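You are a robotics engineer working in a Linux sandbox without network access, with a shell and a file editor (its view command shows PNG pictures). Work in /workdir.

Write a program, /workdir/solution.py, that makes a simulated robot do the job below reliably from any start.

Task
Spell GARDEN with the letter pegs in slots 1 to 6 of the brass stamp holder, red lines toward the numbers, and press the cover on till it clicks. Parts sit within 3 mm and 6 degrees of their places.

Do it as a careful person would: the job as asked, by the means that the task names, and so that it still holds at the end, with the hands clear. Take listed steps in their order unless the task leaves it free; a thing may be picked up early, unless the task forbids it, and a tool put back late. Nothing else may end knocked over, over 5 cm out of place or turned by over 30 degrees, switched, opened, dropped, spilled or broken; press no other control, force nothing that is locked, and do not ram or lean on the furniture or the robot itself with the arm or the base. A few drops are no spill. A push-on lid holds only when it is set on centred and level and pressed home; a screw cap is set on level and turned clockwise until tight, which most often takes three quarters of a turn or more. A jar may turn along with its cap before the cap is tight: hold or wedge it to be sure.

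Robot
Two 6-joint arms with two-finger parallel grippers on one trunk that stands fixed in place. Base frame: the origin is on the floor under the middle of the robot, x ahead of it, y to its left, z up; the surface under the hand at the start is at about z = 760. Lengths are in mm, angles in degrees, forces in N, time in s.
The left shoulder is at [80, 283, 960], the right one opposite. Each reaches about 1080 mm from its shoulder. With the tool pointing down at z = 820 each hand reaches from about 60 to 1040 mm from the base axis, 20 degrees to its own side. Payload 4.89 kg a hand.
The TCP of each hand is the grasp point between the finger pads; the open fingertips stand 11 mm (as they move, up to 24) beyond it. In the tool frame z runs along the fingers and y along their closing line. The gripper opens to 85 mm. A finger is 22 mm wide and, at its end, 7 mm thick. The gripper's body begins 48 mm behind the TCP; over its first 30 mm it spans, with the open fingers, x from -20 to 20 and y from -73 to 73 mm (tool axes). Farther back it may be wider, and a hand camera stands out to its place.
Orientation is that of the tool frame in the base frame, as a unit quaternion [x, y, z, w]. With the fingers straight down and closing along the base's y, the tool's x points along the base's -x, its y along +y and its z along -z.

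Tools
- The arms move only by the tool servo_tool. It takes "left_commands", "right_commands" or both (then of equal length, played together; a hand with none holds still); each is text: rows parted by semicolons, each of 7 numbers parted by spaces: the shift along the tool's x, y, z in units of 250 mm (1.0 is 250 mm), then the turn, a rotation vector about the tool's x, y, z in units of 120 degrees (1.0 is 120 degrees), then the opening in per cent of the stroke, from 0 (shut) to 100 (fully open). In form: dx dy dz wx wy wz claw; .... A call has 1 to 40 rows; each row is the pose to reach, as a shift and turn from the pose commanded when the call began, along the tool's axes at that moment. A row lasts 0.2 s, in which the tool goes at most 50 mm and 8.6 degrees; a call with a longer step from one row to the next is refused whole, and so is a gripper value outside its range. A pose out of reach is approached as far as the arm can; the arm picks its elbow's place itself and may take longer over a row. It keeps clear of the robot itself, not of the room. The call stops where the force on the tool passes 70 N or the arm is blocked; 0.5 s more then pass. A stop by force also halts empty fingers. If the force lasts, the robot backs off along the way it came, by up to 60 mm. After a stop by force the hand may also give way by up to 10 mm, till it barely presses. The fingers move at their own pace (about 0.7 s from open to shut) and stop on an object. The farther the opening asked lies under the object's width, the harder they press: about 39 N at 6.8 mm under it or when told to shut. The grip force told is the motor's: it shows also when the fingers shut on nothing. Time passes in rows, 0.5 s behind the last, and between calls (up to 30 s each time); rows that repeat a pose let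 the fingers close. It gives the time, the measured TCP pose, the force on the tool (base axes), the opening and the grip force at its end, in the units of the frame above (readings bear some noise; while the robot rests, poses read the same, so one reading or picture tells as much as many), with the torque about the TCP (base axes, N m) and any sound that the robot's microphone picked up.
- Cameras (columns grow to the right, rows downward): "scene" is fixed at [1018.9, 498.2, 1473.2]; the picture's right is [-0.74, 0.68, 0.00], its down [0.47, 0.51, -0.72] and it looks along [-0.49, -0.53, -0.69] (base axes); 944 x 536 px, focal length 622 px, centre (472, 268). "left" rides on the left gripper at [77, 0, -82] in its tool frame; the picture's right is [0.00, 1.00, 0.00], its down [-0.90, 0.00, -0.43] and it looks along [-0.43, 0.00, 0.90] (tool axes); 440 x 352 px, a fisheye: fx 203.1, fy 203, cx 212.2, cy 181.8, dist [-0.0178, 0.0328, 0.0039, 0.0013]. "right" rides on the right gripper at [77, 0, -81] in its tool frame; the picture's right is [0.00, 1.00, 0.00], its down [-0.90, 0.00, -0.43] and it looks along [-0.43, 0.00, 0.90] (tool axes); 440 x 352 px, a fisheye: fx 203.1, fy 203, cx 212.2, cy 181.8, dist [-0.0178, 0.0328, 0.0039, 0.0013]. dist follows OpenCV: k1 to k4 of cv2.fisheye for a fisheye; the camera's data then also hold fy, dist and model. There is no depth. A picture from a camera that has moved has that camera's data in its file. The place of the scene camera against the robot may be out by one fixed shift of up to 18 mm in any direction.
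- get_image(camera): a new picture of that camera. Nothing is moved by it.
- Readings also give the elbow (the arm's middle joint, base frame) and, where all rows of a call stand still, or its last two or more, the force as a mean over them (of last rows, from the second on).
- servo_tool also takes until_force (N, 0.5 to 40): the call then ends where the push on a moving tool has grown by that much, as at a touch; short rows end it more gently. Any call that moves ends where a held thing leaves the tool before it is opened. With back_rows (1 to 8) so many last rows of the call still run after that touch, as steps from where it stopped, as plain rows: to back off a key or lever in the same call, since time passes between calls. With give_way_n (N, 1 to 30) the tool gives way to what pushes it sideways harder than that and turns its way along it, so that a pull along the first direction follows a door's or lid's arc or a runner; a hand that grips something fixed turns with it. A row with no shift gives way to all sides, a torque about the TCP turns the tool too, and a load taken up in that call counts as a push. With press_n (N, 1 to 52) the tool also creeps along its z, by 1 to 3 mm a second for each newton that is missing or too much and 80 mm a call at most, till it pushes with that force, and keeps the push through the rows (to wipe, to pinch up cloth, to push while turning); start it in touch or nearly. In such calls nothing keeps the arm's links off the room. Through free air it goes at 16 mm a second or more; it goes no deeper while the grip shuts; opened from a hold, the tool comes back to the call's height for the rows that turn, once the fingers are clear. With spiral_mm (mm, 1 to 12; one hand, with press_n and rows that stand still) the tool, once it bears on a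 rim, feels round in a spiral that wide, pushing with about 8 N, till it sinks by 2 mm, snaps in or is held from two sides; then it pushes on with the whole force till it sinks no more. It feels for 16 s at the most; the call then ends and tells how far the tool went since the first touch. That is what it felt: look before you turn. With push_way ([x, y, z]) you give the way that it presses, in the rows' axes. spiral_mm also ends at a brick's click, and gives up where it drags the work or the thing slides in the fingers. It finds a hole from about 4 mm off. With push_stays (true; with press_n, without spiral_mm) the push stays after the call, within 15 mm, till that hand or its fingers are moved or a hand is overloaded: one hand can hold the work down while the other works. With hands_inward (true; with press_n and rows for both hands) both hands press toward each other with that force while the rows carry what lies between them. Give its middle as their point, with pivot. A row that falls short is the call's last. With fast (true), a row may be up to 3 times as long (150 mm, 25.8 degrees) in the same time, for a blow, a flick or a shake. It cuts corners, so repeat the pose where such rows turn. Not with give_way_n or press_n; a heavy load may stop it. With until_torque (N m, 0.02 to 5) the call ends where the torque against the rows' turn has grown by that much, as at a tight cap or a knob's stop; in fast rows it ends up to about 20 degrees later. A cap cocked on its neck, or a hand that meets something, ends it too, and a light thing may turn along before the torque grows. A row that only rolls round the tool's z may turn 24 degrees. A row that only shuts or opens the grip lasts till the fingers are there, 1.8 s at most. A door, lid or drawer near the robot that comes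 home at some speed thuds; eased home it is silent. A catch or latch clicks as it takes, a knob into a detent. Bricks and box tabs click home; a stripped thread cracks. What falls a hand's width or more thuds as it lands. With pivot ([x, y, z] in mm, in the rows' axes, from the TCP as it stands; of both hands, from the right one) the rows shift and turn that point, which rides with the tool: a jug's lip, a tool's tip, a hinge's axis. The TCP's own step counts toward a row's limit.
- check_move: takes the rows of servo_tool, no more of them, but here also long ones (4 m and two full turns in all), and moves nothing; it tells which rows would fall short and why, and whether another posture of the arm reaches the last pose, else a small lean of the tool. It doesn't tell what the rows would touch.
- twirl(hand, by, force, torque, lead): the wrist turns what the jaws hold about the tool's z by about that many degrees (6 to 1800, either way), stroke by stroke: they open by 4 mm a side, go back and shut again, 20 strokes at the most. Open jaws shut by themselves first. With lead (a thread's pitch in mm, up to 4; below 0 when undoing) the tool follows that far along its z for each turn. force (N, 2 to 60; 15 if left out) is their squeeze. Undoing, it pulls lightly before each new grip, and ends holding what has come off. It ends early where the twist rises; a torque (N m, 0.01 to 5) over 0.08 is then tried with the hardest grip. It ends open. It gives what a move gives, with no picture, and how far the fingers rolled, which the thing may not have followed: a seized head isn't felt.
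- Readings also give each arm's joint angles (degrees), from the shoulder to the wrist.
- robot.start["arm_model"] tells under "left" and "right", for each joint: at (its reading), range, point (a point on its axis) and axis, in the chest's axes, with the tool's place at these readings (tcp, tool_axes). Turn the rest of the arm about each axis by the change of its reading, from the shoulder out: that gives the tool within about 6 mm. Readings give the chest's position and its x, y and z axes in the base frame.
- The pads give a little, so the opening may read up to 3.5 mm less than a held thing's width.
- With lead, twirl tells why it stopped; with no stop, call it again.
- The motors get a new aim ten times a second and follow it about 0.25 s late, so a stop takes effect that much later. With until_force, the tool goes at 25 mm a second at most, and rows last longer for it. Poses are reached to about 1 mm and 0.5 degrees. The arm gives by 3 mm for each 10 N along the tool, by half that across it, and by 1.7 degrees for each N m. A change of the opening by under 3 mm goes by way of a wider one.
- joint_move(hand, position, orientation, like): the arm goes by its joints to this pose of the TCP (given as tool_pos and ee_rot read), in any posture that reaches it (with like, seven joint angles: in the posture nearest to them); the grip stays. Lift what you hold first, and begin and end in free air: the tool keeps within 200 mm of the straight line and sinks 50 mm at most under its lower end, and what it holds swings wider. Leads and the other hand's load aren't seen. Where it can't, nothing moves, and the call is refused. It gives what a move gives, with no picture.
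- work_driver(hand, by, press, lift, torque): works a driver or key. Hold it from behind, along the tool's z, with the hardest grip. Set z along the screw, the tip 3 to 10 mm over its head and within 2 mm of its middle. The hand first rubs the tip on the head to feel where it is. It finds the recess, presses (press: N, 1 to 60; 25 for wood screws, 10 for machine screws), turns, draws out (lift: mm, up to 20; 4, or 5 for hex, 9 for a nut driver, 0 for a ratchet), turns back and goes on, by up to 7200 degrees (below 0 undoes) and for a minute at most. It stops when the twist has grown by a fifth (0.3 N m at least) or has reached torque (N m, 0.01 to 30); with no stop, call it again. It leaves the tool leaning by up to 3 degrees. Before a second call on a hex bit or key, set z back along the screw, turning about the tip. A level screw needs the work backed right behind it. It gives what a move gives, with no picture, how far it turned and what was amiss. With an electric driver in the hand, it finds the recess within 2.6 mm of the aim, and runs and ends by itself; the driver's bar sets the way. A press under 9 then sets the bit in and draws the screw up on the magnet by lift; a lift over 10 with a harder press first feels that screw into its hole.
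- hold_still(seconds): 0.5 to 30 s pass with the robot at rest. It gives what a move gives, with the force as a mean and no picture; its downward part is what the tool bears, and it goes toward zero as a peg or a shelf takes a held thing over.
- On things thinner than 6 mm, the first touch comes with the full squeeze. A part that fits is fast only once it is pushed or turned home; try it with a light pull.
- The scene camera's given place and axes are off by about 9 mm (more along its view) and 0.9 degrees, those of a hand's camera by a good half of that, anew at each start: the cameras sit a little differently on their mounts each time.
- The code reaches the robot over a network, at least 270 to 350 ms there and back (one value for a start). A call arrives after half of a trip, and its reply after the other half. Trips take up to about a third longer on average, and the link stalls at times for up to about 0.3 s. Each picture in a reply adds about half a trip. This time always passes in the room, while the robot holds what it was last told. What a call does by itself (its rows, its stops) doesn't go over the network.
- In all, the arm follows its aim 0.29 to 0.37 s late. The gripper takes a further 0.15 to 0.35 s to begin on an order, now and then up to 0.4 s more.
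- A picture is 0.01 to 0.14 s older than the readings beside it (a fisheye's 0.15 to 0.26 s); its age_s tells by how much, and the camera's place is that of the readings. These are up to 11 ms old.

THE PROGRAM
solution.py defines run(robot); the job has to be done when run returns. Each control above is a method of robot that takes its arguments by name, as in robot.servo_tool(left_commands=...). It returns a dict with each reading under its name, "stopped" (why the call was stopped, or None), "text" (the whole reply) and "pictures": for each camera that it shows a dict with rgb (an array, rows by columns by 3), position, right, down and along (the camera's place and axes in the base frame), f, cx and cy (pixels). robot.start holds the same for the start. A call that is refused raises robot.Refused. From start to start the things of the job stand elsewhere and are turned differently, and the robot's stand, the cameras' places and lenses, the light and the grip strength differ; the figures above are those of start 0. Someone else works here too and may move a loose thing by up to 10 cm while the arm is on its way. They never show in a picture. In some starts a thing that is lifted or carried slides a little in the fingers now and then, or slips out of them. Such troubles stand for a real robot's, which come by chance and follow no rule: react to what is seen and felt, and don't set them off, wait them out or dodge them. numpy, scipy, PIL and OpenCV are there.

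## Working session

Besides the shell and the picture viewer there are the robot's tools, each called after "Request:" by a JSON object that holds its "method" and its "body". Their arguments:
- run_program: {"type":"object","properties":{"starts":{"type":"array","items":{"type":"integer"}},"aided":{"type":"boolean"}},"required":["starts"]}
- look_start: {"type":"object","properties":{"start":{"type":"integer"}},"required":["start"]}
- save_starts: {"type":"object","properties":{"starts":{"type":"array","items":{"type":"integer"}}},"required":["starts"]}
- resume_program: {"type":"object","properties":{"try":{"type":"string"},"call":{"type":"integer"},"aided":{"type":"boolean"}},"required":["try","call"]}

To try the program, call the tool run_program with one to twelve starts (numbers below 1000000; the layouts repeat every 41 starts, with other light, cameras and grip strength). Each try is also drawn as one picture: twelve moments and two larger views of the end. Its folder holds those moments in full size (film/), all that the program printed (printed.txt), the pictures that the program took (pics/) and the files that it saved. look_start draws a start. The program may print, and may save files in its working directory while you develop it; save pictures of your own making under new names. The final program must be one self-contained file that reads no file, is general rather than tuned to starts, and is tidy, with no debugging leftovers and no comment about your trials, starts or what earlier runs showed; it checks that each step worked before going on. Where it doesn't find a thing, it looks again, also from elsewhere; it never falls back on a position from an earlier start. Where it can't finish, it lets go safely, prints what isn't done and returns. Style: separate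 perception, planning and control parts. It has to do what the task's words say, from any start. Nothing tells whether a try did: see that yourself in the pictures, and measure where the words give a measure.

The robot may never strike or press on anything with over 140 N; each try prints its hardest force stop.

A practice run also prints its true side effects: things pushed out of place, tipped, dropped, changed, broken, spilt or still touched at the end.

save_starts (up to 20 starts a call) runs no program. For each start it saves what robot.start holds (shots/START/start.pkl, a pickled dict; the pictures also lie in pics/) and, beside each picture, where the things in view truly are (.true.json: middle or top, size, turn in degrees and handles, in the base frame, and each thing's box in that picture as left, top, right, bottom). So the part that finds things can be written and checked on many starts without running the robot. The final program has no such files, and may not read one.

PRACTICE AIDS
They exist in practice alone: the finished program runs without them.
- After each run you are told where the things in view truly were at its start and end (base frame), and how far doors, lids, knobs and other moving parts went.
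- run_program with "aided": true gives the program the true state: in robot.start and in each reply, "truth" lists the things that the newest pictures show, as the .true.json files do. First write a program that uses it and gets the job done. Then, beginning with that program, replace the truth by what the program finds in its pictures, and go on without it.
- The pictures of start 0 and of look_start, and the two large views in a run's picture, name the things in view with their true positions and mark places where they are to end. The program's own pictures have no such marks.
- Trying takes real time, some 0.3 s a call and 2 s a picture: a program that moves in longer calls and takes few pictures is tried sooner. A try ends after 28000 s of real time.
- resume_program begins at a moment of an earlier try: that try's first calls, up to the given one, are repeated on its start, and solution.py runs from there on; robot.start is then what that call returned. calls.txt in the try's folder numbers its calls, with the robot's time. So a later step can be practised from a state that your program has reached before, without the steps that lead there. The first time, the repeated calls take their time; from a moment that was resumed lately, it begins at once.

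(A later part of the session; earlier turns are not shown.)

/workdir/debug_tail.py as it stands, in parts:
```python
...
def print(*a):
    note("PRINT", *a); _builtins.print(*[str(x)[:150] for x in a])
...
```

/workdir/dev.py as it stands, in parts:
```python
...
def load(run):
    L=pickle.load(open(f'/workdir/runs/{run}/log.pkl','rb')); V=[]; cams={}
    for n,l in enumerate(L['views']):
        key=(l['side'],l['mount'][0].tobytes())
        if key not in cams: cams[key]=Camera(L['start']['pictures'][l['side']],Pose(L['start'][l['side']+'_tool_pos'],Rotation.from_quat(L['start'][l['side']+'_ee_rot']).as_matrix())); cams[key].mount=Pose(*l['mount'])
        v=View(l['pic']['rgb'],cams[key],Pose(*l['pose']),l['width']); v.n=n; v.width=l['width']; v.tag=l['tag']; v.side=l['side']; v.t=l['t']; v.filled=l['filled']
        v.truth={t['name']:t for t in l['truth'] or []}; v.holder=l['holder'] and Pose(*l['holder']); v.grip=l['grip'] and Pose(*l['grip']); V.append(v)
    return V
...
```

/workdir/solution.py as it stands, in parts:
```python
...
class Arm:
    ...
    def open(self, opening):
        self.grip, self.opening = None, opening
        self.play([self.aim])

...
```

View /workdir/tmp/holder_moves.png

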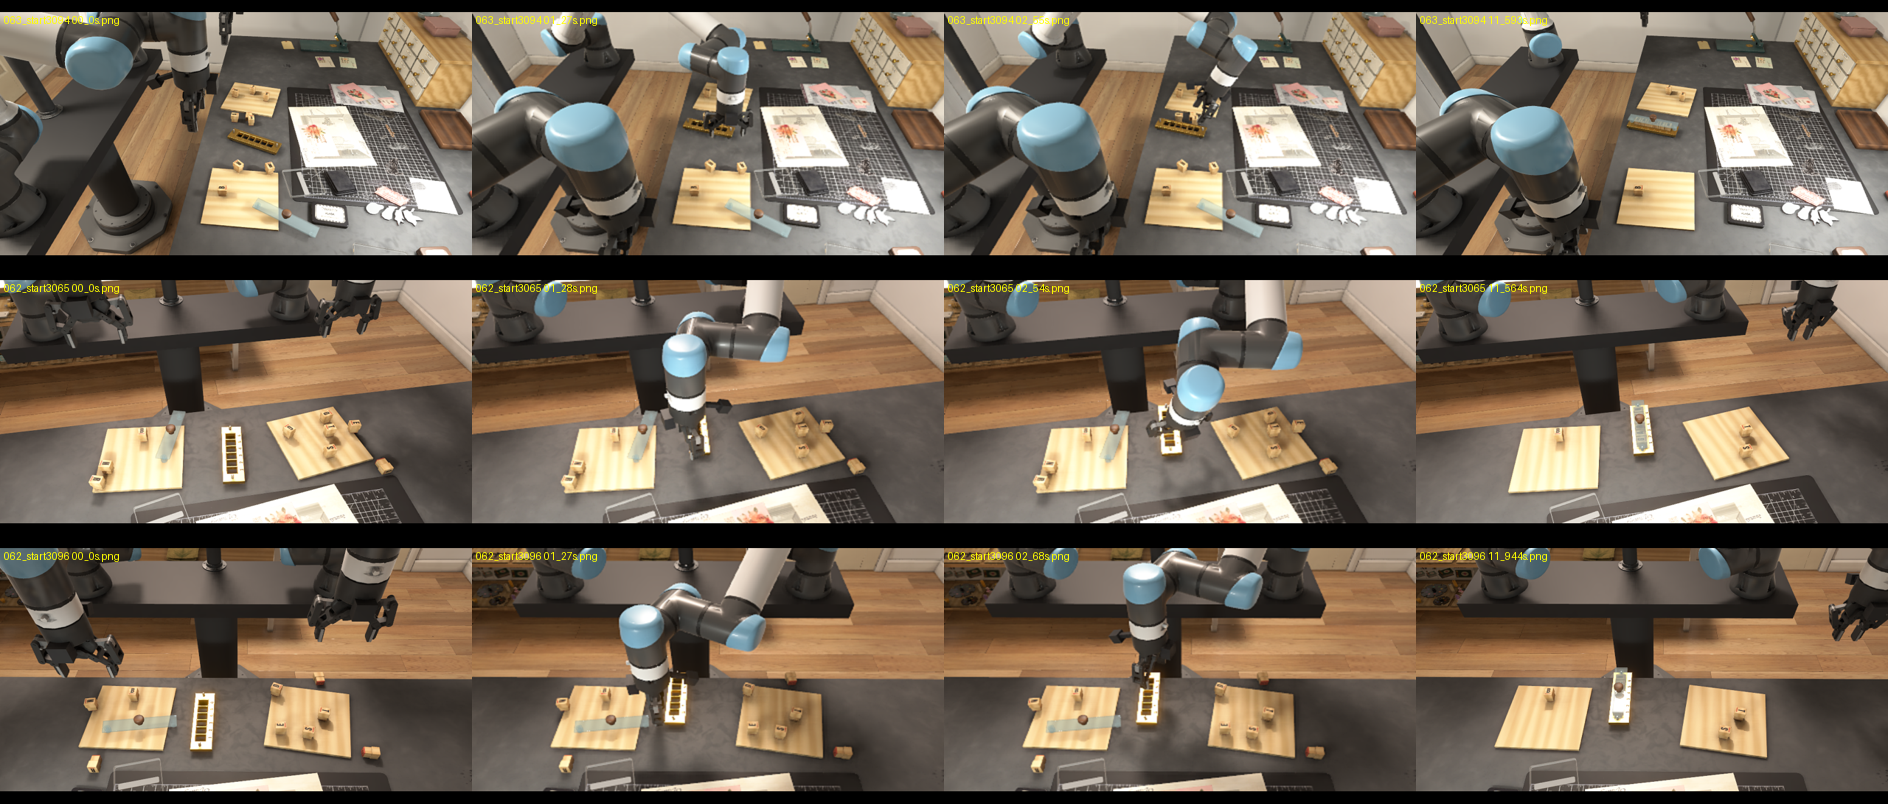

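```bash
cd /workdir && python - <<'E'
import json,glob,numpy as np
for s in ['063_start3094','062_start3065','062_start3096']:
    out=[]
    for p in sorted(glob.glob(f'runs/{s}/pics/*_left.json'))[:8]:
        d=json.load(open(p))
        pos,r,dn,al=(np.array(d[k],float) for k in ('position','right','down','along'))
        x=-0.90*dn-0.43*al; z=-0.43*dn+0.90*al
        tcp=pos-77*x+82*z
        out.append(f"{p.split('/')[-1][:3]}:{tcp[2]:.0f}")
    print(s,'TCP z',' '.join(out))
E
cmp solution.py tmp/solution_062.py && echo unchanged
```

```text
063_start3094 TCP z 000:1061 004:922 006:904 009:905 011:905 014:834 016:883 019:842
062_start3065 TCP z 000:1010 004:923 006:904 009:904 011:904 014:834 016:881 019:841
062_start3096 TCP z 000:1068 004:925 006:905 009:903 011:904 014:834 016:881 019:841
unchanged
```

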